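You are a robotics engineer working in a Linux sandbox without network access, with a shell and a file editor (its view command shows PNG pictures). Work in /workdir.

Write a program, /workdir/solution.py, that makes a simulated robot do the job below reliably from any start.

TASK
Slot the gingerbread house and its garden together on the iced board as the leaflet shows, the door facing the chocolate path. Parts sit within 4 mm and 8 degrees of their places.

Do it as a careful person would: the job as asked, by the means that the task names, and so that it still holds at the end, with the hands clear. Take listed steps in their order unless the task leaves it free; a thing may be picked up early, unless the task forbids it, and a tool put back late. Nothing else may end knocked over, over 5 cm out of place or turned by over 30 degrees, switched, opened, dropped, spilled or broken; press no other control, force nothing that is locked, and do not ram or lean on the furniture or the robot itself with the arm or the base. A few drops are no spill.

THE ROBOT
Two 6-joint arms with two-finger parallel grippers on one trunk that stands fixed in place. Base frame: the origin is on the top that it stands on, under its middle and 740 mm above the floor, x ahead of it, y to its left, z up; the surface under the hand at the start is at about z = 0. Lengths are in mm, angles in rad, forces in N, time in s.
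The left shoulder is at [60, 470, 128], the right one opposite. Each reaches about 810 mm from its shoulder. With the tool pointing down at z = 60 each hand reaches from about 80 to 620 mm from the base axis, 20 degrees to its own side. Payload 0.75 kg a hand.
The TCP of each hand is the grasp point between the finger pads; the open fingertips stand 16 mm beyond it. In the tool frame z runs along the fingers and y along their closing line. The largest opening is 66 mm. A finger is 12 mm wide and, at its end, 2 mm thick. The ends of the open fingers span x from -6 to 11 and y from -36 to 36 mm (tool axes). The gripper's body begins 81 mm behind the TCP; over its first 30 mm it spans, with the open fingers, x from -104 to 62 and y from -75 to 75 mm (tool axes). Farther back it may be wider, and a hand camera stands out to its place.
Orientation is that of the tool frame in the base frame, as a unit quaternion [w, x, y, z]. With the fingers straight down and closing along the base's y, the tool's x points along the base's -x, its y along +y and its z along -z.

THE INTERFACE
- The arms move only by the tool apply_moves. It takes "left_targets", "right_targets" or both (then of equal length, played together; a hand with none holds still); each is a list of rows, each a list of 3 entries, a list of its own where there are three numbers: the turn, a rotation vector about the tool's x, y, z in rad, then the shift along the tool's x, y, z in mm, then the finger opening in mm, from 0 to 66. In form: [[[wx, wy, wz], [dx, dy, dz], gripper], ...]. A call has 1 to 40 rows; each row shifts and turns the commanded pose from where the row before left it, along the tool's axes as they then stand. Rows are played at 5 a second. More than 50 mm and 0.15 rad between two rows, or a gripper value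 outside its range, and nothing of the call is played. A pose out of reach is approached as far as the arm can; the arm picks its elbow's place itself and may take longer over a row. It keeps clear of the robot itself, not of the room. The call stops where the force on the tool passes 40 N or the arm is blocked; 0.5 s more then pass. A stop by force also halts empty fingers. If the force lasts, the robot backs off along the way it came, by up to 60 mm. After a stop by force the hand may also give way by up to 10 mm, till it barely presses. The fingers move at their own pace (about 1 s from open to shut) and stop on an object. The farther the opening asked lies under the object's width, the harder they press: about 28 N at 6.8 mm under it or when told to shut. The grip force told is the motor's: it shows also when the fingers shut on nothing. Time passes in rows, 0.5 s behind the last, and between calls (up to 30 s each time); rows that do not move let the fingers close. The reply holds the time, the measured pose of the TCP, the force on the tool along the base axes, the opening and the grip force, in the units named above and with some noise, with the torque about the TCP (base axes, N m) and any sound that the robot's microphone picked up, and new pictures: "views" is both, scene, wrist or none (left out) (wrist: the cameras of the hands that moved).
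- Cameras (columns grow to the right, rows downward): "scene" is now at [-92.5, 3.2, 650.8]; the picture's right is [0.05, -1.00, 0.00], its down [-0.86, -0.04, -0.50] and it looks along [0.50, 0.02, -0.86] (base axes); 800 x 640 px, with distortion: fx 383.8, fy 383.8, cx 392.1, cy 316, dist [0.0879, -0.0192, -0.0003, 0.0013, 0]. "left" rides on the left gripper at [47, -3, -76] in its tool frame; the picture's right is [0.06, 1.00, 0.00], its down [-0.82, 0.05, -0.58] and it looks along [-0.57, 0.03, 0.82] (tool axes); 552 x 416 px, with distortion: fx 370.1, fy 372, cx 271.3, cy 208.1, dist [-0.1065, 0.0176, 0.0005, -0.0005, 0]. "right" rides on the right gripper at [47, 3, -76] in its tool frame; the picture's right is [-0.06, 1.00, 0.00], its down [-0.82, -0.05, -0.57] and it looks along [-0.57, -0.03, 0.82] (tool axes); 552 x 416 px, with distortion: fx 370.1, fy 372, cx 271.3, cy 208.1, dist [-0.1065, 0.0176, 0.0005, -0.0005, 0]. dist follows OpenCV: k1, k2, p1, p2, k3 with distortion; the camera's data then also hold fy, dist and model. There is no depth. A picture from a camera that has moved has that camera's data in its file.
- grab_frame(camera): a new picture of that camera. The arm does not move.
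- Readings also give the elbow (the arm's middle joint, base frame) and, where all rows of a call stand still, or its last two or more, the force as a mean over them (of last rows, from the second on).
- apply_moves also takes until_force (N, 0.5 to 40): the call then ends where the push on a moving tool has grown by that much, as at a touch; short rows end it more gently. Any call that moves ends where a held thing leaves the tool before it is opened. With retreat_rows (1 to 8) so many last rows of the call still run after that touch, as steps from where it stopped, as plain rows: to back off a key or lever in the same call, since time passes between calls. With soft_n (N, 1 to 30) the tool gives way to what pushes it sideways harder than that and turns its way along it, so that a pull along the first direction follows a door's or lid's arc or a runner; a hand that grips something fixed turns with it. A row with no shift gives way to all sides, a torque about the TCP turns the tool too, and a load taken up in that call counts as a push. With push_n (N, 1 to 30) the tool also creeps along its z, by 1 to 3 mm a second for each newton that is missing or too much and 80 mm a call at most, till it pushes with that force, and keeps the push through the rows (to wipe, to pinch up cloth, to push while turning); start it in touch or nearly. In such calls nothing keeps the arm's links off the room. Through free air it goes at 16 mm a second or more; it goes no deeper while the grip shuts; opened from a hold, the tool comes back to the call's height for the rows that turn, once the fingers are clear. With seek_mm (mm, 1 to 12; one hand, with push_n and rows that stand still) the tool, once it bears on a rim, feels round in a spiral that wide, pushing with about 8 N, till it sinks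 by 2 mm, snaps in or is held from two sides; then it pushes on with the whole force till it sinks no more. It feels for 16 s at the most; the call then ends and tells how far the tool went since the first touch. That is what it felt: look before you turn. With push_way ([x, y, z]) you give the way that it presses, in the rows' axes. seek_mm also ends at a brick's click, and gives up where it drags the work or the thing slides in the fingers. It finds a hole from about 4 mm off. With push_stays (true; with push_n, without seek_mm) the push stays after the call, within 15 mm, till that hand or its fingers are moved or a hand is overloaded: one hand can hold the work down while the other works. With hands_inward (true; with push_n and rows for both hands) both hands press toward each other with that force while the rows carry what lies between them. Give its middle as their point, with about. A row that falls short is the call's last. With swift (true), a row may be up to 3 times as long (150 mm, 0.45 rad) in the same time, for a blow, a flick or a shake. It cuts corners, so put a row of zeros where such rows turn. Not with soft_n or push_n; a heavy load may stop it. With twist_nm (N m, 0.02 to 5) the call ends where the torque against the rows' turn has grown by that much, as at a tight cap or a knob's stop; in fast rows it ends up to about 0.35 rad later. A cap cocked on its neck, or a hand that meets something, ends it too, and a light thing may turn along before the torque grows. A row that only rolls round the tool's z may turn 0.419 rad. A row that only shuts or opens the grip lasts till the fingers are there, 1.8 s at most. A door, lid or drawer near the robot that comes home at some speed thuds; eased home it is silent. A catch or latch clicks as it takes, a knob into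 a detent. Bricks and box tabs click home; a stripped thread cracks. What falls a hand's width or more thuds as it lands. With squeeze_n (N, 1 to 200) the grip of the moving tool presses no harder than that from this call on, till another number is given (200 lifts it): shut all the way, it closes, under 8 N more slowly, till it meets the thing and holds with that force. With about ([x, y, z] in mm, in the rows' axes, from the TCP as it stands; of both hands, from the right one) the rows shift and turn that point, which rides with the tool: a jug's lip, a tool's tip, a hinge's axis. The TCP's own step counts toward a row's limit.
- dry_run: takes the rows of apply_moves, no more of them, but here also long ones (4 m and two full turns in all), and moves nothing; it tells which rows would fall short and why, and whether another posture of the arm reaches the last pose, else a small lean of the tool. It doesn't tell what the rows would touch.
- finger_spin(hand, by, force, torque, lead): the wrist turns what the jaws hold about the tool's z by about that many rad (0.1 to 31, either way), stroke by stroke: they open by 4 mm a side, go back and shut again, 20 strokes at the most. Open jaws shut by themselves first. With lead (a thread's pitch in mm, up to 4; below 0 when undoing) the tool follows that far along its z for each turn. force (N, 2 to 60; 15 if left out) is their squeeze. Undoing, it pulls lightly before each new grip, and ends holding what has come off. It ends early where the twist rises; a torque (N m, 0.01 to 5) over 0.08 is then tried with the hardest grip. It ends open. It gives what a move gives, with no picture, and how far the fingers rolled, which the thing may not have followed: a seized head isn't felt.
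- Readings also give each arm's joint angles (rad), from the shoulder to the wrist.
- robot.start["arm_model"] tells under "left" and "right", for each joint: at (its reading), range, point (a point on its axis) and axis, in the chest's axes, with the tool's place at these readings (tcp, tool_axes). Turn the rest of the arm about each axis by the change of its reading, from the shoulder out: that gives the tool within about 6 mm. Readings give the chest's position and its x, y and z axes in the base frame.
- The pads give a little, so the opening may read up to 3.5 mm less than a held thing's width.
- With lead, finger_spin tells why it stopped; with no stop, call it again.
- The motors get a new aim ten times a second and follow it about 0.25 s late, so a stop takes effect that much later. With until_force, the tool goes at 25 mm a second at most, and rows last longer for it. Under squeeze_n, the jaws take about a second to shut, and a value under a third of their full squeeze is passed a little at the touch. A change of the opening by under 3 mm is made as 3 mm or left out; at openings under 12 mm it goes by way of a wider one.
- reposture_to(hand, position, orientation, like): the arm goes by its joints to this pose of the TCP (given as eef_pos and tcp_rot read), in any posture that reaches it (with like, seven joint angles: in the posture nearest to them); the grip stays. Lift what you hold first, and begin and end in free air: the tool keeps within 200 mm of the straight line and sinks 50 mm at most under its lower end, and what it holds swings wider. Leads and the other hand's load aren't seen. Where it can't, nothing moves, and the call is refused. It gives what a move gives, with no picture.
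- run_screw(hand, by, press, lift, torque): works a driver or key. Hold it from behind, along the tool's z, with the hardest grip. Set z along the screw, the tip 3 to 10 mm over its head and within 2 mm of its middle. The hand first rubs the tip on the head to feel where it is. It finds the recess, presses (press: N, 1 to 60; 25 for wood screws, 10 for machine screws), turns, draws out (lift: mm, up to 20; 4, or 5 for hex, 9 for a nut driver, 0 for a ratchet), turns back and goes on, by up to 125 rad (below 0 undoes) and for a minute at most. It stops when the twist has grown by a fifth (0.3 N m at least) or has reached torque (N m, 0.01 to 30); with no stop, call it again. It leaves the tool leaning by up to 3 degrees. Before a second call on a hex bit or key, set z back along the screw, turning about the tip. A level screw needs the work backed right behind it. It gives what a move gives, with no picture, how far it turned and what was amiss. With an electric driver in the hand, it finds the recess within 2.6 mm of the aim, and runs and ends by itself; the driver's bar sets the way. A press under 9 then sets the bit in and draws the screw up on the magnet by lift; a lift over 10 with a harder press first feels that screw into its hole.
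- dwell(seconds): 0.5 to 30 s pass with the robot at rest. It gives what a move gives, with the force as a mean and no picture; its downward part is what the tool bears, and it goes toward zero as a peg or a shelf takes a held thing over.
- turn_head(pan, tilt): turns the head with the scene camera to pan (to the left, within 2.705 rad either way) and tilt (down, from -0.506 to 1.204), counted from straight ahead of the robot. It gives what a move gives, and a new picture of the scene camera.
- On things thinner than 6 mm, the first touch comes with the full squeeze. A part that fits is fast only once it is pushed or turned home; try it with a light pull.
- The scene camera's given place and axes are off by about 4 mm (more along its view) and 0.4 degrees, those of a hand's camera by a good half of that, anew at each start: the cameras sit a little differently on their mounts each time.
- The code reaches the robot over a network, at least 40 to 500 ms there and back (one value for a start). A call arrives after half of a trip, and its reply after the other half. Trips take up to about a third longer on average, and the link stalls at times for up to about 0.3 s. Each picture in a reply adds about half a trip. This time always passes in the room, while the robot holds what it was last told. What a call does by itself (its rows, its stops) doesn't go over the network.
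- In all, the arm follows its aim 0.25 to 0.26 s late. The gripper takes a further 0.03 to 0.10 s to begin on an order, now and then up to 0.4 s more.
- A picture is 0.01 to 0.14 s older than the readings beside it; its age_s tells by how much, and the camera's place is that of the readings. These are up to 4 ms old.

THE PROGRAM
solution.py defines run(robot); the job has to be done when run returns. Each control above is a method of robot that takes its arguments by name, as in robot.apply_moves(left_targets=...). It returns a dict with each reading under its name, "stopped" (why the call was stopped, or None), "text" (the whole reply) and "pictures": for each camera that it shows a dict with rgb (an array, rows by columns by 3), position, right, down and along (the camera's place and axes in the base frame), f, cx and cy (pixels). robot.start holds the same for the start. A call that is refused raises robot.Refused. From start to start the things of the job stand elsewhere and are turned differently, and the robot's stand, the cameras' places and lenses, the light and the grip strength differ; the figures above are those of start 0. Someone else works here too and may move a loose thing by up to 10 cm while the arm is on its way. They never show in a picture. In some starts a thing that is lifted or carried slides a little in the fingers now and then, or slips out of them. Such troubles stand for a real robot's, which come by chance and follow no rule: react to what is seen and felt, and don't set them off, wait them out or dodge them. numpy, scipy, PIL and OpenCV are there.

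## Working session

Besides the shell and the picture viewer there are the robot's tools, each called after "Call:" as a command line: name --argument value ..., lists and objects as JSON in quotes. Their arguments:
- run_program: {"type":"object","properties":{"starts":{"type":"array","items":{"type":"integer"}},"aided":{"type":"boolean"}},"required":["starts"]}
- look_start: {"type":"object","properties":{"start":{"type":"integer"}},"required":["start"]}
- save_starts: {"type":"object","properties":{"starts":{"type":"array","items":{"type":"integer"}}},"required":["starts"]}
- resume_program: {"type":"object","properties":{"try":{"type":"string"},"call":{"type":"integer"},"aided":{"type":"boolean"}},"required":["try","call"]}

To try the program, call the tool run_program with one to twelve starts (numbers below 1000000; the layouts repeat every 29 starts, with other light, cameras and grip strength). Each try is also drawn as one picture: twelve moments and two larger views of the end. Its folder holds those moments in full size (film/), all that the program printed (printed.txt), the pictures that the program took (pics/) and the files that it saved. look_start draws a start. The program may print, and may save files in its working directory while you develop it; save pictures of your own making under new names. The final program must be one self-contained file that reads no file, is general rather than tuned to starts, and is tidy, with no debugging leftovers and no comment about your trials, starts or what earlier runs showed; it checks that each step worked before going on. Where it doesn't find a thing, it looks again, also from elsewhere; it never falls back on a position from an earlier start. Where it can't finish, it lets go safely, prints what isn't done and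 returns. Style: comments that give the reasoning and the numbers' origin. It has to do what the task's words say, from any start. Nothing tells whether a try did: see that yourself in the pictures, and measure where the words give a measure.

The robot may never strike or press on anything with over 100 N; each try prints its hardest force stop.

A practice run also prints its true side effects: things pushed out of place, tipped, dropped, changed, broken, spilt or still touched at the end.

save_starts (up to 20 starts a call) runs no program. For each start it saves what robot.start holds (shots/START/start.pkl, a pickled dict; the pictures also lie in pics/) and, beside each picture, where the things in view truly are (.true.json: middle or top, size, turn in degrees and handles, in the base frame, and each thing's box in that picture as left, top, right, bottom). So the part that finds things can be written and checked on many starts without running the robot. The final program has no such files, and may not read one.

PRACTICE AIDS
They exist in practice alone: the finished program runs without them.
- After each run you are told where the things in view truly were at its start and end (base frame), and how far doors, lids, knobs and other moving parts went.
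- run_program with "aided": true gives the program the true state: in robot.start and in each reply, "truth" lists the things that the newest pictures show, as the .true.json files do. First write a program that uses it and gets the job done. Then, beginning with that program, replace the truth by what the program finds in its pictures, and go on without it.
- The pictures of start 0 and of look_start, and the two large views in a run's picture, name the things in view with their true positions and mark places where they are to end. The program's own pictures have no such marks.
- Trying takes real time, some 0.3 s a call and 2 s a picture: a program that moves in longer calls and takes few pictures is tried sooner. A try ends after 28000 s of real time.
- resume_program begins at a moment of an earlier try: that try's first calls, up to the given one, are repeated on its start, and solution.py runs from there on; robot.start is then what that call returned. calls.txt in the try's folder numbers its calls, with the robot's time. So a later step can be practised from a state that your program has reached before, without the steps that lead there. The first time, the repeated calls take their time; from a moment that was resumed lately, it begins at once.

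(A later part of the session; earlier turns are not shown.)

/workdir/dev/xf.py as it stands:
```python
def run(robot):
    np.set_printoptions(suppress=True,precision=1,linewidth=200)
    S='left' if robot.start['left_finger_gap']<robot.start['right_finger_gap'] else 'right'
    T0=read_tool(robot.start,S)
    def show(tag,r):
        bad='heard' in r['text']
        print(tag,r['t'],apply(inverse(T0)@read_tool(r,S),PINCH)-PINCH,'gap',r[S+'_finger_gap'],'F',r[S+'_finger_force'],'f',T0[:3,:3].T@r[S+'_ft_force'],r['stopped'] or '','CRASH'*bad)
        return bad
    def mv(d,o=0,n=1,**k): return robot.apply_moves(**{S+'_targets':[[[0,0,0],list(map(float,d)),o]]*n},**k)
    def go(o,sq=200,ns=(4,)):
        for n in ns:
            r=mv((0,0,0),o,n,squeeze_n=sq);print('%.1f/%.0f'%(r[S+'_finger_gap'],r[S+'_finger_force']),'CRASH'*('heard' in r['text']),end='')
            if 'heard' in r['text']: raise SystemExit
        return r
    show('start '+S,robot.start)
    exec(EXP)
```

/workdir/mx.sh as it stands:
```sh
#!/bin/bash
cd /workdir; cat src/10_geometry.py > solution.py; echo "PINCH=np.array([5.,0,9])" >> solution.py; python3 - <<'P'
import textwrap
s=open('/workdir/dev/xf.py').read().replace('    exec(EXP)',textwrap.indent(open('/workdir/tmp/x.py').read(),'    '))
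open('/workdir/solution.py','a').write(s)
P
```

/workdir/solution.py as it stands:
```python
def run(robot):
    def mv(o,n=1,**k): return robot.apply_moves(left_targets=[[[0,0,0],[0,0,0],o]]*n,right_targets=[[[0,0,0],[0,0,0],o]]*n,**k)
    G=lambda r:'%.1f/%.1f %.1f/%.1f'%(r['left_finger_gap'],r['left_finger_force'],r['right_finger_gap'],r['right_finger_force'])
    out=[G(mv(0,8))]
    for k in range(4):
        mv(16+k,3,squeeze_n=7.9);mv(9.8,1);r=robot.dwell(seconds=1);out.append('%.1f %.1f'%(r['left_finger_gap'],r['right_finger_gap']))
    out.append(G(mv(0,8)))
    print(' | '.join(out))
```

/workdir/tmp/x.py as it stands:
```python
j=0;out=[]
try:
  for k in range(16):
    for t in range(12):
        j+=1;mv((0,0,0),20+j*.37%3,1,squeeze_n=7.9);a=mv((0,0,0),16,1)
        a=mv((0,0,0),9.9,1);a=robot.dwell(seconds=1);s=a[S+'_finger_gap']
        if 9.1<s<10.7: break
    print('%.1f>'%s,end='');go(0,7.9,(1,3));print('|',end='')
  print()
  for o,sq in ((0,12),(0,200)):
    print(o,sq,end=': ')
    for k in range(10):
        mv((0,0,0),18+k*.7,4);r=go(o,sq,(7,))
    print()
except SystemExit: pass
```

Call:
run_program --starts '[0,1,2,3,4,5,6,7,13,21]' --aided true

```text
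start 0: the program ran to its end; ended at 25 s after 14 calls; force stops 0; side effects: none; picture: runs/051_start0/film.png
truly, at the start (base frame, mm): iced house board middle [325.0, 35.0, 13.0], turned -90.0 degrees; gingerbread side wall middle [299.0, 388.0, 54.0], turned -80.0 degrees; door gable middle [348.0, 396.0, 67.0], turned -80.0 degrees; gingerbread roof panel middle [265.0, -364.0, 32.0], turned 7.0 degrees; biscuit tree middle [418.0, 286.0, 56.0], turned -80.0 degrees; biscuit fence middle [399.0, -218.0, 33.0], turned -83.0 degrees; lollipop middle [267.0, -155.0, 5.0], turned 137.0 degrees; gingerbread side wall middle [250.0, 379.0, 54.0], turned -80.0 degrees; window gable middle [398.0, 405.0, 67.0], turned -80.0 degrees; gingerbread roof panel middle [384.0, -349.0, 32.0], turned 7.0 degrees; biscuit tree middle [369.0, 278.0, 56.0], turned -80.0 degrees; biscuit fence middle [349.0, -224.0, 33.0], turned -83.0 degrees; lollipop middle [390.0, -118.0, 31.0], turned 138.0 degrees; gingerbread chimney middle [295.0, -227.0, 41.0], turned -94.0 degrees; gingerbread man middle [319.0, 269.0, 54.0], turned -80.0 degrees; biscuit snowman middle [270.0, 261.0, 54.0], turned -80.0 degrees
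truly, at the end (base frame, mm): iced house board middle [325.0, 35.0, 13.0], turned -90.0 degrees; gingerbread side wall middle [299.0, 388.0, 54.0], turned -80.0 degrees; door gable middle [348.0, 396.0, 67.0], turned -80.0 degrees; gingerbread roof panel middle [265.0, -364.0, 32.0], turned 7.0 degrees; biscuit tree middle [418.0, 286.0, 56.0], turned -80.0 degrees; biscuit fence middle [399.0, -218.0, 33.0], turned -83.0 degrees; lollipop middle [267.0, -155.0, 5.0], turned 137.0 degrees; gingerbread side wall middle [250.0, 379.0, 54.0], turned -80.0 degrees; window gable middle [398.0, 405.0, 67.0], turned -80.0 degrees; gingerbread roof panel middle [384.0, -349.0, 32.0], turned 7.0 degrees; biscuit tree middle [369.0, 278.0, 56.0], turned -80.0 degrees; biscuit fence middle [349.0, -224.0, 33.0], turned -83.0 degrees; lollipop middle [390.0, -118.0, 31.0], turned 138.0 degrees; gingerbread chimney middle [295.0, -227.0, 41.0], turned -94.0 degrees; gingerbread man middle [319.0, 269.0, 54.0], turned -80.0 degrees; biscuit snowman middle [270.0, 261.0, 54.0], turned -80.0 degrees
0.0/20.4 0.0/21.2 | 10.0 10.0 | 13.2 10.4 | 9.2 9.0 | 10.4 10.0 | 0.0/12.3 0.0/16.6

start 1: the program ran to its end; ended at 26 s after 14 calls; force stops 0; side effects: none; picture: runs/051_start1/film.png
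truly, at the start (base frame, mm): iced house board middle [343.0, 42.0, 13.0], turned -92.0 degrees; gingerbread side wall middle [319.0, 402.0, 54.0], turned -91.0 degrees; door gable middle [369.0, 401.0, 67.0], turned -91.0 degrees; gingerbread roof panel middle [265.0, -325.0, 32.0], turned 0.0 degrees; biscuit tree middle [417.0, 280.0, 56.0], turned -91.0 degrees; biscuit fence middle [415.0, -197.0, 33.0], turned -90.0 degrees; lollipop middle [463.0, -172.0, 5.0], turned 32.0 degrees; gingerbread side wall middle [269.0, 403.0, 54.0], turned -91.0 degrees; window gable middle [419.0, 400.0, 67.0], turned -91.0 degrees; gingerbread roof panel middle [385.0, -325.0, 32.0], turned 0.0 degrees; biscuit tree middle [367.0, 281.0, 56.0], turned -91.0 degrees; biscuit fence middle [365.0, -197.0, 33.0], turned -90.0 degrees; lollipop middle [310.0, -222.0, 45.0], turned -90.0 degrees; gingerbread chimney middle [229.0, -188.0, 41.0], turned 16.0 degrees; gingerbread man middle [317.0, 282.0, 54.0], turned -91.0 degrees; biscuit snowman middle [267.0, 283.0, 54.0], turned -91.0 degrees
truly, at the end (base frame, mm): iced house board middle [343.0, 42.0, 13.0], turned -92.0 degrees; gingerbread side wall middle [319.0, 402.0, 54.0], turned -91.0 degrees; door gable middle [369.0, 401.0, 67.0], turned -91.0 degrees; gingerbread roof panel middle [265.0, -325.0, 32.0], turned 0.0 degrees; biscuit tree middle [417.0, 280.0, 56.0], turned -91.0 degrees; biscuit fence middle [415.0, -197.0, 33.0], turned -90.0 degrees; lollipop middle [463.0, -172.0, 5.0], turned 32.0 degrees; gingerbread side wall middle [269.0, 403.0, 54.0], turned -91.0 degrees; window gable middle [419.0, 400.0, 67.0], turned -91.0 degrees; gingerbread roof panel middle [385.0, -325.0, 32.0], turned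 0.0 degrees; biscuit tree middle [367.0, 281.0, 56.0], turned -91.0 degrees; biscuit fence middle [365.0, -197.0, 33.0], turned -90.0 degrees; lollipop middle [310.0, -222.0, 45.0], turned -90.0 degrees; gingerbread chimney middle [229.0, -188.0, 41.0], turned 16.0 degrees; gingerbread man middle [317.0, 282.0, 54.0], turned -91.0 degrees; biscuit snowman middle [267.0, 283.0, 54.0], turned -91.0 degrees
0.0/19.2 0.0/18.6 | 9.9 10.0 | 10.0 11.1 | 15.0 10.7 | 9.7 9.3 | 0.0/15.5 0.0/19.6

start 2: the program ran to its end; ended at 26 s after 14 calls; force stops 0; side effects: none; picture: runs/051_start2/film.png
truly, at the start (base frame, mm): iced house board middle [325.0, 37.0, 13.0], turned -89.0 degrees; gingerbread side wall middle [319.0, 385.0, 54.0], turned -87.0 degrees; door gable middle [369.0, 387.0, 67.0], turned -87.0 degrees; gingerbread roof panel middle [265.0, -325.0, 32.0], turned 0.0 degrees; biscuit tree middle [425.0, 270.0, 56.0], turned -87.0 degrees; biscuit fence middle [415.0, -197.0, 33.0], turned -90.0 degrees; lollipop middle [454.0, -167.0, 5.0], turned 19.0 degrees; gingerbread side wall middle [269.0, 382.0, 54.0], turned -87.0 degrees; window gable middle [419.0, 390.0, 67.0], turned -87.0 degrees; gingerbread roof panel middle [385.0, -325.0, 32.0], turned 0.0 degrees; biscuit tree middle [375.0, 268.0, 56.0], turned -87.0 degrees; biscuit fence middle [365.0, -197.0, 33.0], turned -90.0 degrees; lollipop middle [484.0, -205.0, 5.0], turned -32.0 degrees; gingerbread chimney middle [245.0, -195.0, 41.0], turned -90.0 degrees; gingerbread man middle [325.0, 265.0, 54.0], turned -87.0 degrees; biscuit snowman middle [275.0, 262.0, 54.0], turned -87.0 degrees
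truly, at the end (base frame, mm): iced house board middle [325.0, 37.0, 13.0], turned -89.0 degrees; gingerbread side wall middle [319.0, 385.0, 54.0], turned -87.0 degrees; door gable middle [369.0, 387.0, 67.0], turned -87.0 degrees; gingerbread roof panel middle [265.0, -325.0, 32.0], turned 0.0 degrees; biscuit tree middle [425.0, 270.0, 56.0], turned -87.0 degrees; biscuit fence middle [415.0, -197.0, 33.0], turned -90.0 degrees; lollipop middle [454.0, -167.0, 5.0], turned 19.0 degrees; gingerbread side wall middle [269.0, 382.0, 54.0], turned -87.0 degrees; window gable middle [419.0, 390.0, 67.0], turned -87.0 degrees; gingerbread roof panel middle [385.0, -325.0, 32.0], turned 0.0 degrees; biscuit tree middle [375.0, 268.0, 56.0], turned -87.0 degrees; biscuit fence middle [365.0, -197.0, 33.0], turned -90.0 degrees; lollipop middle [484.0, -205.0, 5.0], turned -32.0 degrees; gingerbread chimney middle [245.0, -195.0, 41.0], turned -90.0 degrees; gingerbread man middle [325.0, 265.0, 54.0], turned -87.0 degrees; biscuit snowman middle [275.0, 262.0, 54.0], turned -87.0 degrees
0.0/24.0 0.0/23.1 | 10.0 10.0 | 13.9 14.8 | 9.9 10.3 | 9.9 10.3 | 0.0/20.0 0.0/16.2

start 3: the program ran to its end; ended at 22 s after 14 calls; force stops 0; side effects: none; picture: runs/051_start3/film.png
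truly, at the start (base frame, mm): iced house board middle [347.0, 32.0, 13.0], turned 83.0 degrees; gingerbread side wall middle [337.0, 394.0, 54.0], turned -92.0 degrees; door gable middle [387.0, 393.0, 67.0], turned -92.0 degrees; gingerbread roof panel middle [268.0, -385.0, 32.0], turned 3.0 degrees; biscuit tree middle [434.0, 272.0, 56.0], turned -92.0 degrees; biscuit fence middle [411.0, -250.0, 33.0], turned -87.0 degrees; lollipop middle [305.0, -227.0, 45.0], turned -87.0 degrees; gingerbread side wall middle [287.0, 396.0, 54.0], turned -92.0 degrees; window gable middle [437.0, 392.0, 67.0], turned -92.0 degrees; gingerbread roof panel middle [415.0, -404.0, 32.0], turned 178.0 degrees; biscuit tree middle [384.0, 273.0, 56.0], turned -92.0 degrees; biscuit fence middle [361.0, -253.0, 33.0], turned -87.0 degrees; lollipop middle [308.0, -280.0, 45.0], turned -87.0 degrees; gingerbread chimney middle [256.0, -228.0, 41.0], turned -77.0 degrees; gingerbread man middle [334.0, 274.0, 54.0], turned -92.0 degrees; biscuit snowman middle [284.0, 276.0, 54.0], turned -92.0 degrees
truly, at the end (base frame, mm): iced house board middle [347.0, 32.0, 13.0], turned 83.0 degrees; gingerbread side wall middle [337.0, 394.0, 54.0], turned -92.0 degrees; door gable middle [387.0, 393.0, 67.0], turned -92.0 degrees; gingerbread roof panel middle [268.0, -385.0, 32.0], turned 3.0 degrees; biscuit tree middle [434.0, 272.0, 56.0], turned -92.0 degrees; biscuit fence middle [411.0, -250.0, 33.0], turned -87.0 degrees; lollipop middle [305.0, -227.0, 45.0], turned -87.0 degrees; gingerbread side wall middle [287.0, 396.0, 54.0], turned -92.0 degrees; window gable middle [437.0, 392.0, 67.0], turned -92.0 degrees; gingerbread roof panel middle [415.0, -404.0, 32.0],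 turned 178.0 degrees; biscuit tree middle [384.0, 273.0, 56.0], turned -92.0 degrees; biscuit fence middle [361.0, -253.0, 33.0], turned -87.0 degrees; lollipop middle [308.0, -280.0, 45.0], turned -87.0 degrees; gingerbread chimney middle [256.0, -228.0, 41.0], turned -77.0 degrees; gingerbread man middle [334.0, 274.0, 54.0], turned -92.0 degrees; biscuit snowman middle [284.0, 276.0, 54.0], turned -92.0 degrees
0.0/23.5 0.0/26.2 | 10.0 10.0 | 11.1 11.1 | 10.4 12.2 | 10.4 10.7 | 0.0/13.9 0.0/10.1

start 4: the program ran to its end; ended at 23 s after 14 calls; force stops 0; side effects: none; picture: runs/051_start4/film.png
truly, at the start (base frame, mm): iced house board middle [329.0, 42.0, 13.0], turned -89.0 degrees; gingerbread side wall middle [329.0, 401.0, 54.0], turned -93.0 degrees; door gable middle [379.0, 398.0, 67.0], turned -93.0 degrees; gingerbread roof panel middle [267.0, -322.0, 32.0], turned 4.0 degrees; biscuit tree middle [422.0, 275.0, 56.0], turned -93.0 degrees; biscuit fence middle [409.0, -184.0, 33.0], turned -86.0 degrees; lollipop middle [463.0, -125.0, 5.0], turned 146.0 degrees; gingerbread side wall middle [279.0, 403.0, 54.0], turned -93.0 degrees; window gable middle [428.0, 395.0, 67.0], turned -93.0 degrees; gingerbread roof panel middle [391.0, -359.0, 32.0], turned 3.0 degrees; biscuit tree middle [372.0, 278.0, 56.0], turned -93.0 degrees; biscuit fence middle [359.0, -188.0, 33.0], turned -86.0 degrees; lollipop middle [305.0, -216.0, 45.0], turned -86.0 degrees; gingerbread chimney middle [259.0, -212.0, 41.0], turned -37.0 degrees; gingerbread man middle [322.0, 281.0, 54.0], turned -93.0 degrees; biscuit snowman middle [272.0, 284.0, 54.0], turned -93.0 degrees
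truly, at the end (base frame, mm): iced house board middle [329.0, 42.0, 13.0], turned -89.0 degrees; gingerbread side wall middle [329.0, 401.0, 54.0], turned -93.0 degrees; door gable middle [379.0, 398.0, 67.0], turned -93.0 degrees; gingerbread roof panel middle [267.0, -322.0, 32.0], turned 4.0 degrees; biscuit tree middle [422.0, 275.0, 56.0], turned -93.0 degrees; biscuit fence middle [409.0, -184.0, 33.0], turned -86.0 degrees; lollipop middle [463.0, -125.0, 5.0], turned 146.0 degrees; gingerbread side wall middle [279.0, 403.0, 54.0], turned -93.0 degrees; window gable middle [428.0, 395.0, 67.0], turned -93.0 degrees; gingerbread roof panel middle [391.0, -359.0, 32.0], turned 3.0 degrees; biscuit tree middle [372.0, 278.0, 56.0], turned -93.0 degrees; biscuit fence middle [359.0, -188.0, 33.0], turned -86.0 degrees; lollipop middle [305.0, -216.0, 45.0], turned -86.0 degrees; gingerbread chimney middle [259.0, -212.0, 41.0], turned -37.0 degrees; gingerbread man middle [322.0, 281.0, 54.0], turned -93.0 degrees; biscuit snowman middle [272.0, 284.0, 54.0], turned -93.0 degrees
0.0/25.2 0.0/24.9 | 10.1 10.1 | 10.4 9.4 | 9.5 10.3 | 10.4 10.4 | 0.0/9.1 0.0/12.3

start 5: the program ran to its end; ended at 27 s after 14 calls; force stops 0; side effects: none; picture: runs/051_start5/film.png
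truly, at the start (base frame, mm): iced house board middle [334.0, 46.0, 13.0], turned -91.0 degrees; gingerbread side wall middle [330.0, 389.0, 54.0], turned -92.0 degrees; door gable middle [380.0, 387.0, 67.0], turned -92.0 degrees; gingerbread roof panel middle [265.0, -325.0, 32.0], turned 0.0 degrees; biscuit tree middle [425.0, 265.0, 56.0], turned -92.0 degrees; biscuit fence middle [415.0, -197.0, 33.0], turned -90.0 degrees; lollipop middle [326.0, -120.0, 27.0], turned -39.0 degrees; gingerbread side wall middle [280.0, 391.0, 54.0], turned -92.0 degrees; window gable middle [430.0, 385.0, 67.0], turned -92.0 degrees; gingerbread roof panel middle [412.0, -375.0, 32.0], turned 162.0 degrees; biscuit tree middle [375.0, 267.0, 56.0], turned -92.0 degrees; biscuit fence middle [365.0, -197.0, 33.0], turned -90.0 degrees; lollipop middle [472.0, -221.0, 5.0], turned -28.0 degrees; gingerbread chimney middle [216.0, -176.0, 41.0], turned 95.0 degrees; gingerbread man middle [325.0, 269.0, 54.0], turned -92.0 degrees; biscuit snowman middle [275.0, 271.0, 54.0], turned -92.0 degrees
truly, at the end (base frame, mm): iced house board middle [334.0, 46.0, 13.0], turned -91.0 degrees; gingerbread side wall middle [330.0, 389.0, 54.0], turned -92.0 degrees; door gable middle [380.0, 387.0, 67.0], turned -92.0 degrees; gingerbread roof panel middle [265.0, -325.0, 32.0], turned 0.0 degrees; biscuit tree middle [425.0, 265.0, 56.0], turned -92.0 degrees; biscuit fence middle [415.0, -197.0, 33.0], turned -90.0 degrees; lollipop middle [326.0, -120.0, 27.0], turned -39.0 degrees; gingerbread side wall middle [280.0, 391.0, 54.0], turned -92.0 degrees; window gable middle [430.0, 385.0, 67.0], turned -92.0 degrees; gingerbread roof panel middle [412.0, -375.0, 32.0],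 turned 162.0 degrees; biscuit tree middle [375.0, 267.0, 56.0], turned -92.0 degrees; biscuit fence middle [365.0, -197.0, 33.0], turned -90.0 degrees; lollipop middle [472.0, -221.0, 5.0], turned -28.0 degrees; gingerbread chimney middle [216.0, -176.0, 41.0], turned 95.0 degrees; gingerbread man middle [325.0, 269.0, 54.0], turned -92.0 degrees; biscuit snowman middle [275.0, 271.0, 54.0], turned -92.0 degrees
0.0/18.1 0.0/18.4 | 10.2 10.2 | 9.6 9.6 | 10.9 10.0 | 9.8 10.0 | 0.0/17.1 0.0/14.9

start 6: the program ran to its end; ended at 28 s after 14 calls; force stops 0; side effects: none; picture: runs/051_start6/film.png
truly, at the start (base frame, mm): iced house board middle [325.0, 35.0, 13.0], turned -90.0 degrees; gingerbread side wall middle [329.0, 405.0, 54.0], turned -95.0 degrees; door gable middle [379.0, 401.0, 67.0], turned -95.0 degrees; gingerbread roof panel middle [270.0, -384.0, 32.0], turned 11.0 degrees; biscuit tree middle [418.0, 277.0, 56.0], turned -95.0 degrees; biscuit fence middle [394.0, -231.0, 33.0], turned -79.0 degrees; lollipop middle [243.0, -173.0, 5.0], turned -30.0 degrees; gingerbread side wall middle [279.0, 410.0, 54.0], turned -95.0 degrees; window gable middle [428.0, 397.0, 67.0], turned -95.0 degrees; gingerbread roof panel middle [388.0, -362.0, 32.0], turned 11.0 degrees; biscuit tree middle [368.0, 282.0, 56.0], turned -95.0 degrees; biscuit fence middle [345.0, -240.0, 33.0], turned -79.0 degrees; lollipop middle [295.0, -275.0, 45.0], turned -79.0 degrees; gingerbread chimney middle [286.0, -220.0, 41.0], turned -75.0 degrees; gingerbread man middle [318.0, 286.0, 54.0], turned -95.0 degrees; biscuit snowman middle [268.0, 290.0, 54.0], turned -95.0 degrees
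truly, at the end (base frame, mm): iced house board middle [325.0, 35.0, 13.0], turned -90.0 degrees; gingerbread side wall middle [329.0, 405.0, 54.0], turned -95.0 degrees; door gable middle [379.0, 401.0, 67.0], turned -95.0 degrees; gingerbread roof panel middle [270.0, -384.0, 32.0], turned 11.0 degrees; biscuit tree middle [418.0, 277.0, 56.0], turned -95.0 degrees; biscuit fence middle [394.0, -231.0, 33.0], turned -79.0 degrees; lollipop middle [243.0, -173.0, 5.0], turned -30.0 degrees; gingerbread side wall middle [279.0, 410.0, 54.0], turned -95.0 degrees; window gable middle [428.0, 397.0, 67.0], turned -95.0 degrees; gingerbread roof panel middle [388.0, -362.0, 32.0], turned 11.0 degrees; biscuit tree middle [368.0, 282.0, 56.0], turned -95.0 degrees; biscuit fence middle [345.0, -240.0, 33.0], turned -79.0 degrees; lollipop middle [295.0, -275.0, 45.0], turned -79.0 degrees; gingerbread chimney middle [286.0, -220.0, 41.0], turned -75.0 degrees; gingerbread man middle [318.0, 286.0, 54.0], turned -95.0 degrees; biscuit snowman middle [268.0, 290.0, 54.0], turned -95.0 degrees
0.0/24.5 0.0/25.8 | 9.9 9.9 | 9.0 9.6 | 9.6 9.0 | 10.5 9.9 | 0.0/6.5 0.0/16.8

start 7: the program ran to its end; ended at 27 s after 14 calls; force stops 0; side effects: none; picture: runs/051_start7/film.png
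truly, at the start (base frame, mm): iced house board middle [315.0, -4.0, 13.0], turned -1.0 degrees; gingerbread side wall middle [313.0, 364.0, 54.0], turned -98.0 degrees; door gable middle [363.0, 357.0, 67.0], turned -98.0 degrees; gingerbread roof panel middle [265.0, -325.0, 32.0], turned 0.0 degrees; biscuit tree middle [397.0, 232.0, 56.0], turned -98.0 degrees; biscuit fence middle [415.0, -197.0, 33.0], turned -90.0 degrees; lollipop middle [310.0, -169.0, 45.0], turned -90.0 degrees; gingerbread side wall middle [264.0, 370.0, 54.0], turned -98.0 degrees; window gable middle [412.0, 351.0, 67.0], turned -98.0 degrees; gingerbread roof panel middle [385.0, -325.0, 32.0], turned 0.0 degrees; biscuit tree middle [347.0, 238.0, 56.0], turned -98.0 degrees; biscuit fence middle [365.0, -197.0, 33.0], turned -90.0 degrees; lollipop middle [268.0, -135.0, 11.0], turned -119.0 degrees; gingerbread chimney middle [483.0, -150.0, 19.0], turned 9.0 degrees; gingerbread man middle [297.0, 245.0, 54.0], turned -98.0 degrees; biscuit snowman middle [248.0, 251.0, 54.0], turned -98.0 degrees
truly, at the end (base frame, mm): iced house board middle [315.0, -4.0, 13.0], turned -1.0 degrees; gingerbread side wall middle [313.0, 364.0, 54.0], turned -98.0 degrees; door gable middle [363.0, 357.0, 67.0], turned -98.0 degrees; gingerbread roof panel middle [265.0, -325.0, 32.0], turned 0.0 degrees; biscuit tree middle [397.0, 232.0, 56.0], turned -98.0 degrees; biscuit fence middle [415.0, -197.0, 33.0], turned -90.0 degrees; lollipop middle [310.0, -169.0, 45.0], turned -90.0 degrees; gingerbread side wall middle [264.0, 370.0, 54.0], turned -98.0 degrees; window gable middle [412.0, 351.0, 67.0], turned -98.0 degrees; gingerbread roof panel middle [385.0, -325.0, 32.0], turned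 0.0 degrees; biscuit tree middle [347.0, 238.0, 56.0], turned -98.0 degrees; biscuit fence middle [365.0, -197.0, 33.0], turned -90.0 degrees; lollipop middle [268.0, -135.0, 11.0], turned -119.0 degrees; gingerbread chimney middle [483.0, -150.0, 19.0], turned 9.0 degrees; gingerbread man middle [297.0, 245.0, 54.0], turned -98.0 degrees; biscuit snowman middle [248.0, 251.0, 54.0], turned -98.0 degrees
0.0/24.6 0.0/24.3 | 9.9 9.9 | 9.3 10.4 | 12.3 11.8 | 10.4 10.2 | 0.0/13.1 0.0/15.9

start 13: the program ran to its end; ended at 23 s after 14 calls; force stops 0; side effects: none; picture: runs/051_start13/film.png
truly, at the start (base frame, mm): iced house board middle [319.0, 38.0, 13.0], turned -87.0 degrees; gingerbread side wall middle [312.0, 409.0, 54.0], turned -91.0 degrees; door gable middle [362.0, 409.0, 67.0], turned -91.0 degrees; gingerbread roof panel middle [265.0, -325.0, 32.0], turned 0.0 degrees; biscuit tree middle [410.0, 288.0, 56.0], turned -91.0 degrees; biscuit fence middle [415.0, -197.0, 33.0], turned -90.0 degrees; lollipop middle [310.0, -169.0, 45.0], turned -90.0 degrees; gingerbread side wall middle [262.0, 410.0, 54.0], turned -91.0 degrees; window gable middle [412.0, 408.0, 67.0], turned -91.0 degrees; gingerbread roof panel middle [385.0, -325.0, 32.0], turned 0.0 degrees; biscuit tree middle [360.0, 289.0, 56.0], turned -91.0 degrees; biscuit fence middle [365.0, -197.0, 33.0], turned -90.0 degrees; lollipop middle [310.0, -222.0, 45.0], turned -90.0 degrees; gingerbread chimney middle [265.0, -154.0, 41.0], turned -23.0 degrees; gingerbread man middle [310.0, 289.0, 54.0], turned -91.0 degrees; biscuit snowman middle [260.0, 290.0, 54.0], turned -91.0 degrees
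truly, at the end (base frame, mm): iced house board middle [319.0, 38.0, 13.0], turned -87.0 degrees; gingerbread side wall middle [312.0, 409.0, 54.0], turned -91.0 degrees; door gable middle [362.0, 409.0, 67.0], turned -91.0 degrees; gingerbread roof panel middle [265.0, -325.0, 32.0], turned 0.0 degrees; biscuit tree middle [410.0, 288.0, 56.0], turned -91.0 degrees; biscuit fence middle [415.0, -197.0, 33.0], turned -90.0 degrees; lollipop middle [310.0, -169.0, 45.0], turned -90.0 degrees; gingerbread side wall middle [262.0, 410.0, 54.0], turned -91.0 degrees; window gable middle [412.0, 408.0, 67.0], turned -91.0 degrees; gingerbread roof panel middle [385.0, -325.0, 32.0], turned 0.0 degrees; biscuit tree middle [360.0, 289.0, 56.0], turned -91.0 degrees; biscuit fence middle [365.0, -197.0, 33.0], turned -90.0 degrees; lollipop middle [310.0, -222.0, 45.0], turned -90.0 degrees; gingerbread chimney middle [265.0, -154.0, 41.0], turned -23.0 degrees; gingerbread man middle [310.0, 289.0, 54.0], turned -91.0 degrees; biscuit snowman middle [260.0, 290.0, 54.0], turned -91.0 degrees
0.0/14.9 0.0/15.0 | 9.9 10.2 | 9.0 9.0 | 10.2 10.2 | 9.9 9.3 | 0.0/4.4 0.0/15.4

start 21: the program ran to its end; ended at 23 s after 14 calls; force stops 0; side effects: none; picture: runs/051_start21/film.png
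truly, at the start (base frame, mm): iced house board middle [314.0, 43.0, 13.0], turned -89.0 degrees; gingerbread side wall middle [320.0, 396.0, 54.0], turned -84.0 degrees; door gable middle [370.0, 402.0, 67.0], turned -84.0 degrees; gingerbread roof panel middle [265.0, -325.0, 32.0], turned 0.0 degrees; biscuit tree middle [433.0, 288.0, 56.0], turned -84.0 degrees; biscuit fence middle [415.0, -197.0, 33.0], turned -90.0 degrees; lollipop middle [310.0, -169.0, 45.0], turned -90.0 degrees; gingerbread side wall middle [270.0, 391.0, 54.0], turned -84.0 degrees; window gable middle [419.0, 408.0, 67.0], turned -84.0 degrees; gingerbread roof panel middle [385.0, -325.0, 32.0], turned 0.0 degrees; biscuit tree middle [383.0, 283.0, 56.0], turned -84.0 degrees; biscuit fence middle [365.0, -197.0, 33.0], turned -90.0 degrees; lollipop middle [310.0, -222.0, 45.0], turned -90.0 degrees; gingerbread chimney middle [245.0, -195.0, 41.0], turned -90.0 degrees; gingerbread man middle [333.0, 277.0, 54.0], turned -84.0 degrees; biscuit snowman middle [284.0, 272.0, 54.0], turned -84.0 degrees
truly, at the end (base frame, mm): iced house board middle [314.0, 43.0, 13.0], turned -89.0 degrees; gingerbread side wall middle [320.0, 396.0, 54.0], turned -84.0 degrees; door gable middle [370.0, 402.0, 67.0], turned -84.0 degrees; gingerbread roof panel middle [265.0, -325.0, 32.0], turned 0.0 degrees; biscuit tree middle [433.0, 288.0, 56.0], turned -84.0 degrees; biscuit fence middle [415.0, -197.0, 33.0], turned -90.0 degrees; lollipop middle [310.0, -169.0, 45.0], turned -90.0 degrees; gingerbread side wall middle [270.0, 391.0, 54.0], turned -84.0 degrees; window gable middle [419.0, 408.0, 67.0], turned -84.0 degrees; gingerbread roof panel middle [385.0, -325.0, 32.0],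 turned 0.0 degrees; biscuit tree middle [383.0, 283.0, 56.0], turned -84.0 degrees; biscuit fence middle [365.0, -197.0, 33.0], turned -90.0 degrees; lollipop middle [310.0, -222.0, 45.0], turned -90.0 degrees; gingerbread chimney middle [245.0, -195.0, 41.0], turned -90.0 degrees; gingerbread man middle [333.0, 277.0, 54.0], turned -84.0 degrees; biscuit snowman middle [284.0, 272.0, 54.0], turned -84.0 degrees
0.0/19.5 0.0/19.3 | 9.9 9.9 | 10.5 9.5 | 9.5 9.9 | 8.8 10.2 | 0.0/19.8 0.0/14.2
```

```bash
cd /workdir && ./mx.sh; cat src/60_plan.py | sed -n 1,135p
```

```text
# --------------------------------------------------------------------------- keeping clear

FAR = 40.0      # gaps wider than this are all alike


def post(x, y, radius, height):
    return Solid((x - radius, -height, y - radius), (x + radius, 0, y + radius), [circle(x, y, radius)]), FLAT


# The table, the trunk, and the room's wall, which stands about 130 mm to the left of the left shoulder.
FURNITURE = [(Solid((-900, -900, -300), (900, 900, 0)), np.eye(4)), post(-30, 0, 60, 700),
             (Solid((-900, 585, 0), (900, 900, 900)), np.eye(4))]
SHOULDER_ZONES = [post(x, y, 115, 450) for x, y, _ in SHOULDER.values()]       # the robot refuses a hand in there


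def gaps(points, radii, solids):
    """For each set of balls, the narrowest gap to any of the solids."""
    result = np.full(len(points), FAR)
    low, high = points.min(1) - np.max(radii), points.max(1) + np.max(radii)
    for solid, T in solids:
        centre, half = T[:3, :3] @ solid.middle + T[:3, 3], np.abs(T[:3, :3]) @ solid.half
        near = norm(np.maximum(np.maximum(low - centre, centre - high) - half, 0)) < np.maximum(result, 1e-9)
        if near.any():
            local = (points[near] - T[:3, 3]) @ T[:3, :3]
            result[near] = np.minimum(result[near], (solid.distance(local) - radii).min(1))
    return result


def clearance(side, q, opening, solids, cargo=None):
    """For each set of joint angles, how near the arm comes to anything; cargo are points in the tool's axes."""
    *frames, tool = links(side, q)
    limbs = np.concatenate([apply(frame, balls) for frame, balls in zip(frames, LINK_BALLS)], 1)
    result = gaps(limbs, LINK_RADIUS, solids + FURNITURE)
    hand = hand_at(tool, opening)
    solids, split = solids + FURNITURE + SHOULDER_ZONES, 2 * len(FINGER_BALLS)
    groups = [(hand[:, :split], HAND_BALLS[:split, 3]), (hand[:, split:], HAND_BALLS[split:, 3])]
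    for points, radii in groups + ([] if cargo is None else [(apply(tool, cargo), 1.0)]):
        result = np.minimum(result, gaps(points, radii, solids))
    return result


def plan_path(side, start, goal, gap_at, margin, random):
    """A path of straight lines in joint space that keeps margin; near its ends only what they keep themselves.
    It is the shortest way through a cloud of poses, whose lines are checked only when they are wanted."""
    ends = np.array([start, goal])
    end_gaps = gap_at(ends)

    def clear(q):
        away = norm((q[:, None] - ends) * LEVER)
        return gap_at(q) >= np.minimum(margin, (end_gaps - 1 + margin / 100 * away).min(1))

    def line_clear(a, b):
        distance, turn = extent(side, a, b)
        q = np.linspace(a, b, int((distance + 130 * turn) / 12) + 3)[1:-1]
        return clear(q[len(q) // 8::4]).all() and clear(q).all()

    if line_clear(start, goal):
        return [start, goal]
    nodes, checked = ends, {(0, 1): False}
    tools, between = forward(side, ends)[:, None], forward(side, np.linspace(start, goal, 6)[1:-1])[:, None]
    steps = np.outer([30, 70, 130, 200], Z)
    fresh = np.concatenate([shift(steps) @ tools, tools @ shift(-steps), shift(steps) @ between]).reshape(-1, 4, 4)
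    fresh = solve_joints(side, fresh)
    for spread in (0.25, 0.45, 0.7):
        fresh = np.vstack([fresh, start + random.random((30, 1)) * (goal - start) + random.normal(0, spread, (30, 6))])
        fresh = np.clip(fresh, JOINT_LOW, JOINT_HIGH)
        nodes, fresh = np.vstack([nodes, fresh[clear(fresh)]]), fresh[:0]
        lengths = norm((nodes[:, None] - nodes) * LEVER) + 40
        for _ in range(60):
            for (i, j), good in checked.items():
                if not good:
                    lengths[i, j] = lengths[j, i] = 0
            came_from = dijkstra(lengths, indices=1, return_predecessors=True)[1]
            if came_from[0] < 0:
                break
            chain = [0]
            while chain[-1] != 1:
                chain.append(came_from[chain[-1]])
            for line in map(tuple, np.sort(np.column_stack([chain[:-1], chain[1:]]))):
                if line not in checked:
                    checked[line] = line_clear(*nodes[list(line)])
                if not checked[line]:
                    break
            else:
                return list(nodes[chain])
    return None


def viewpoints(arm, target, solids, distances, lowest):
    """Joint angles from which the arm's camera faces target, from all round and at least lowest degrees up.
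    The target lies 22 degrees off the tool's axis, in the part of the picture that the fingers leave free."""
    azimuth, elevation, distance = grid(np.arange(0, 360, 24), np.arange(lowest, 80, 16), distances).T
    rays = -(rot(Z, azimuth * DEG) @ rot(Y, -elevation * DEG))[:, :, 0]
    eyes = pose(axes_from(rays, Z), target - rays * distance[:, None])
    q = solve_joints(arm.side, eyes[:, None] @ spin(Z, np.arange(0, 360, 45)) @ spin(Y, 22) @ shift(-arm.camera[:3, 3]))
    effort = np.where(joint_room(q) > 0.05, norm((q - arm.q) * LEVER), np.inf)
    chosen = []
    for _ in range(3):      # the handiest roll that is clear
        rows = np.flatnonzero(np.isfinite(effort).any(1))
        best = effort[rows].argmin(1)
        good = clearance(arm.side, q[rows, best], 66, solids) >= min(arm.margin + 6, FAR)
        chosen += list(q[rows, best][good])
        effort[rows, best], effort[rows[good]] = np.inf, np.inf
    return np.reshape(chosen, (-1, 6))


# --------------------------------------------------------------------------- choosing grips
# A grip is the tool's pose in the part's axes, the width pinched, how far back
# along the tool the open fingers are clear of the part, and a cost.

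GRIP = np.dtype([("T", float, (4, 4)), ("width", float), ("back", float), ("cost", float)])
SPARE = 7.0         # the fingers need to open at least so much beyond the part
TILTS = np.r_[np.arange(0, 360, 15), -22.5, -11, -6, 6, 11, 22.5] - 90


def way_out(shape, grips):
    """Sets how far each grip has to back off, and tells which fit the part, both shut and on that way."""
    radii = np.where(HAND_SLIDE.any(1), 0, HAND_BALLS[:, 3] + 4)
    free = gaps(hand_at(grips["T"], grips["width"]), radii, shape.solids) > -1
    going, points = free.copy(), hand_at(grips["T"], grips["width"] + SPARE)
    for back in range(0, 121, 6):
        if going.any():
            gap = gaps(points[going] - back * grips["T"][going, None, :3, 2], radii, shape.solids)
            grips["back"][going], free[going] = back, gap > 1.5
            going[going] = (gap > 1.5) & (gap < 11)
    return free & ~going


@functools.cache
def all_grips(kind):
    """All round each pinch, most finely from above, and either way round."""
    grips = []
    for point, line, width, cost in kind.pinches:
        frames = pose(axes_from(line, Z if abs(line[2]) < 0.5 else X), point) @ spin(X, 90)
        frames = (frames @ spin(Y, TILTS))[:, None] @ spin(Z, [0, 180])
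```

Call:
resume_program --try "031_start0" --call 72

```text
start 0: the program ran to its end; ended at 505 s after 164 calls; force stops 0; side effects: gb lolly is still touched; picture: runs/052_start0/film.png
truly, at the start (base frame, mm): iced house board middle [325.0, 35.0, 13.0], turned -90.0 degrees; gingerbread side wall middle [299.0, 388.0, 54.0], turned -80.0 degrees; door gable middle [348.0, 396.0, 67.0], turned -80.0 degrees; gingerbread roof panel middle [265.0, -364.0, 32.0], turned 7.0 degrees; biscuit tree middle [418.0, 286.0, 56.0], turned -80.0 degrees; biscuit fence middle [399.0, -218.0, 33.0], turned -83.0 degrees; lollipop middle [267.0, -155.0, 5.0], turned 137.0 degrees; gingerbread side wall middle [250.0, 379.0, 54.0], turned -80.0 degrees; window gable middle [398.0, 405.0, 67.0], turned -80.0 degrees; gingerbread roof panel middle [384.0, -349.0, 32.0], turned 7.0 degrees; biscuit tree middle [369.0, 278.0, 56.0], turned -80.0 degrees; biscuit fence middle [349.0, -224.0, 33.0], turned -83.0 degrees; lollipop middle [390.0, -118.0, 31.0], turned 138.0 degrees; gingerbread chimney middle [295.0, -227.0, 41.0], turned -94.0 degrees; gingerbread man middle [319.0, 269.0, 54.0], turned -80.0 degrees; biscuit snowman middle [270.0, 261.0, 54.0], turned -80.0 degrees
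truly, at the end (base frame, mm): iced house board middle [325.0, 35.0, 13.0], turned -90.0 degrees; gingerbread side wall middle [299.0, 388.0, 54.0], turned -80.0 degrees; door gable middle [348.0, 396.0, 67.0], turned -80.0 degrees; gingerbread roof panel middle [265.0, -364.0, 32.0], turned 7.0 degrees; biscuit tree middle [418.0, 286.0, 56.0], turned -80.0 degrees; biscuit fence middle [399.0, -218.0, 33.0], turned -83.0 degrees; lollipop middle [267.0, -155.0, 4.0], turned 137.0 degrees; gingerbread side wall middle [250.0, 379.0, 54.0], turned -80.0 degrees; window gable middle [398.0, 405.0, 67.0], turned -80.0 degrees; gingerbread roof panel middle [384.0, -349.0, 32.0], turned 7.0 degrees; biscuit tree middle [369.0, 278.0, 56.0], turned -80.0 degrees; biscuit fence middle [349.0, -224.0, 33.0], turned -83.0 degrees; lollipop middle [390.0, -118.0, 31.0], turned 138.0 degrees; gingerbread chimney middle [295.0, -227.0, 41.0], turned -94.0 degrees; gingerbread man middle [319.0, 269.0, 54.0], turned -80.0 degrees; biscuit snowman middle [270.0, 261.0, 54.0], turned -80.0 degrees
start right 257.4 [-0. -0. -0.] gap 17.0 F 0.1 f [-1.3  0.5 -5.3]  
10.4>6.2/4 6.2/6 |10.0>6.0/6 6.0/6 |10.4>5.8/10 5.8/10 |10.0>6.0/6 6.0/6 |10.0>6.0/7 6.0/6 |9.6>6.0/8 6.0/8 |10.6>5.6/10 5.8/10 |10.4>5.8/10 5.8/10 |10.4>5.6/9 5.6/10 |10.6>5.6/10 5.6/10 |9.6>6.0/6 6.0/7 |9.6>6.0/7 6.0/7 |10.4>5.6/10 5.6/9 |10.6>5.6/9 5.6/10 |10.4>5.6/10 5.6/10 |10.0>6.0/6 6.0/6 |
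0 12: 5.6/12 5.6/13 5.6/12 5.6/12 5.6/11 5.4/12 5.2/12 5.2/12 5.2/12 5.4/11 
0 200: 4.8/28 4.6/28 4.6/28 4.6/28 4.6/28 4.6/28 4.6/28 4.6/28 4.6/28 4.6/28
```

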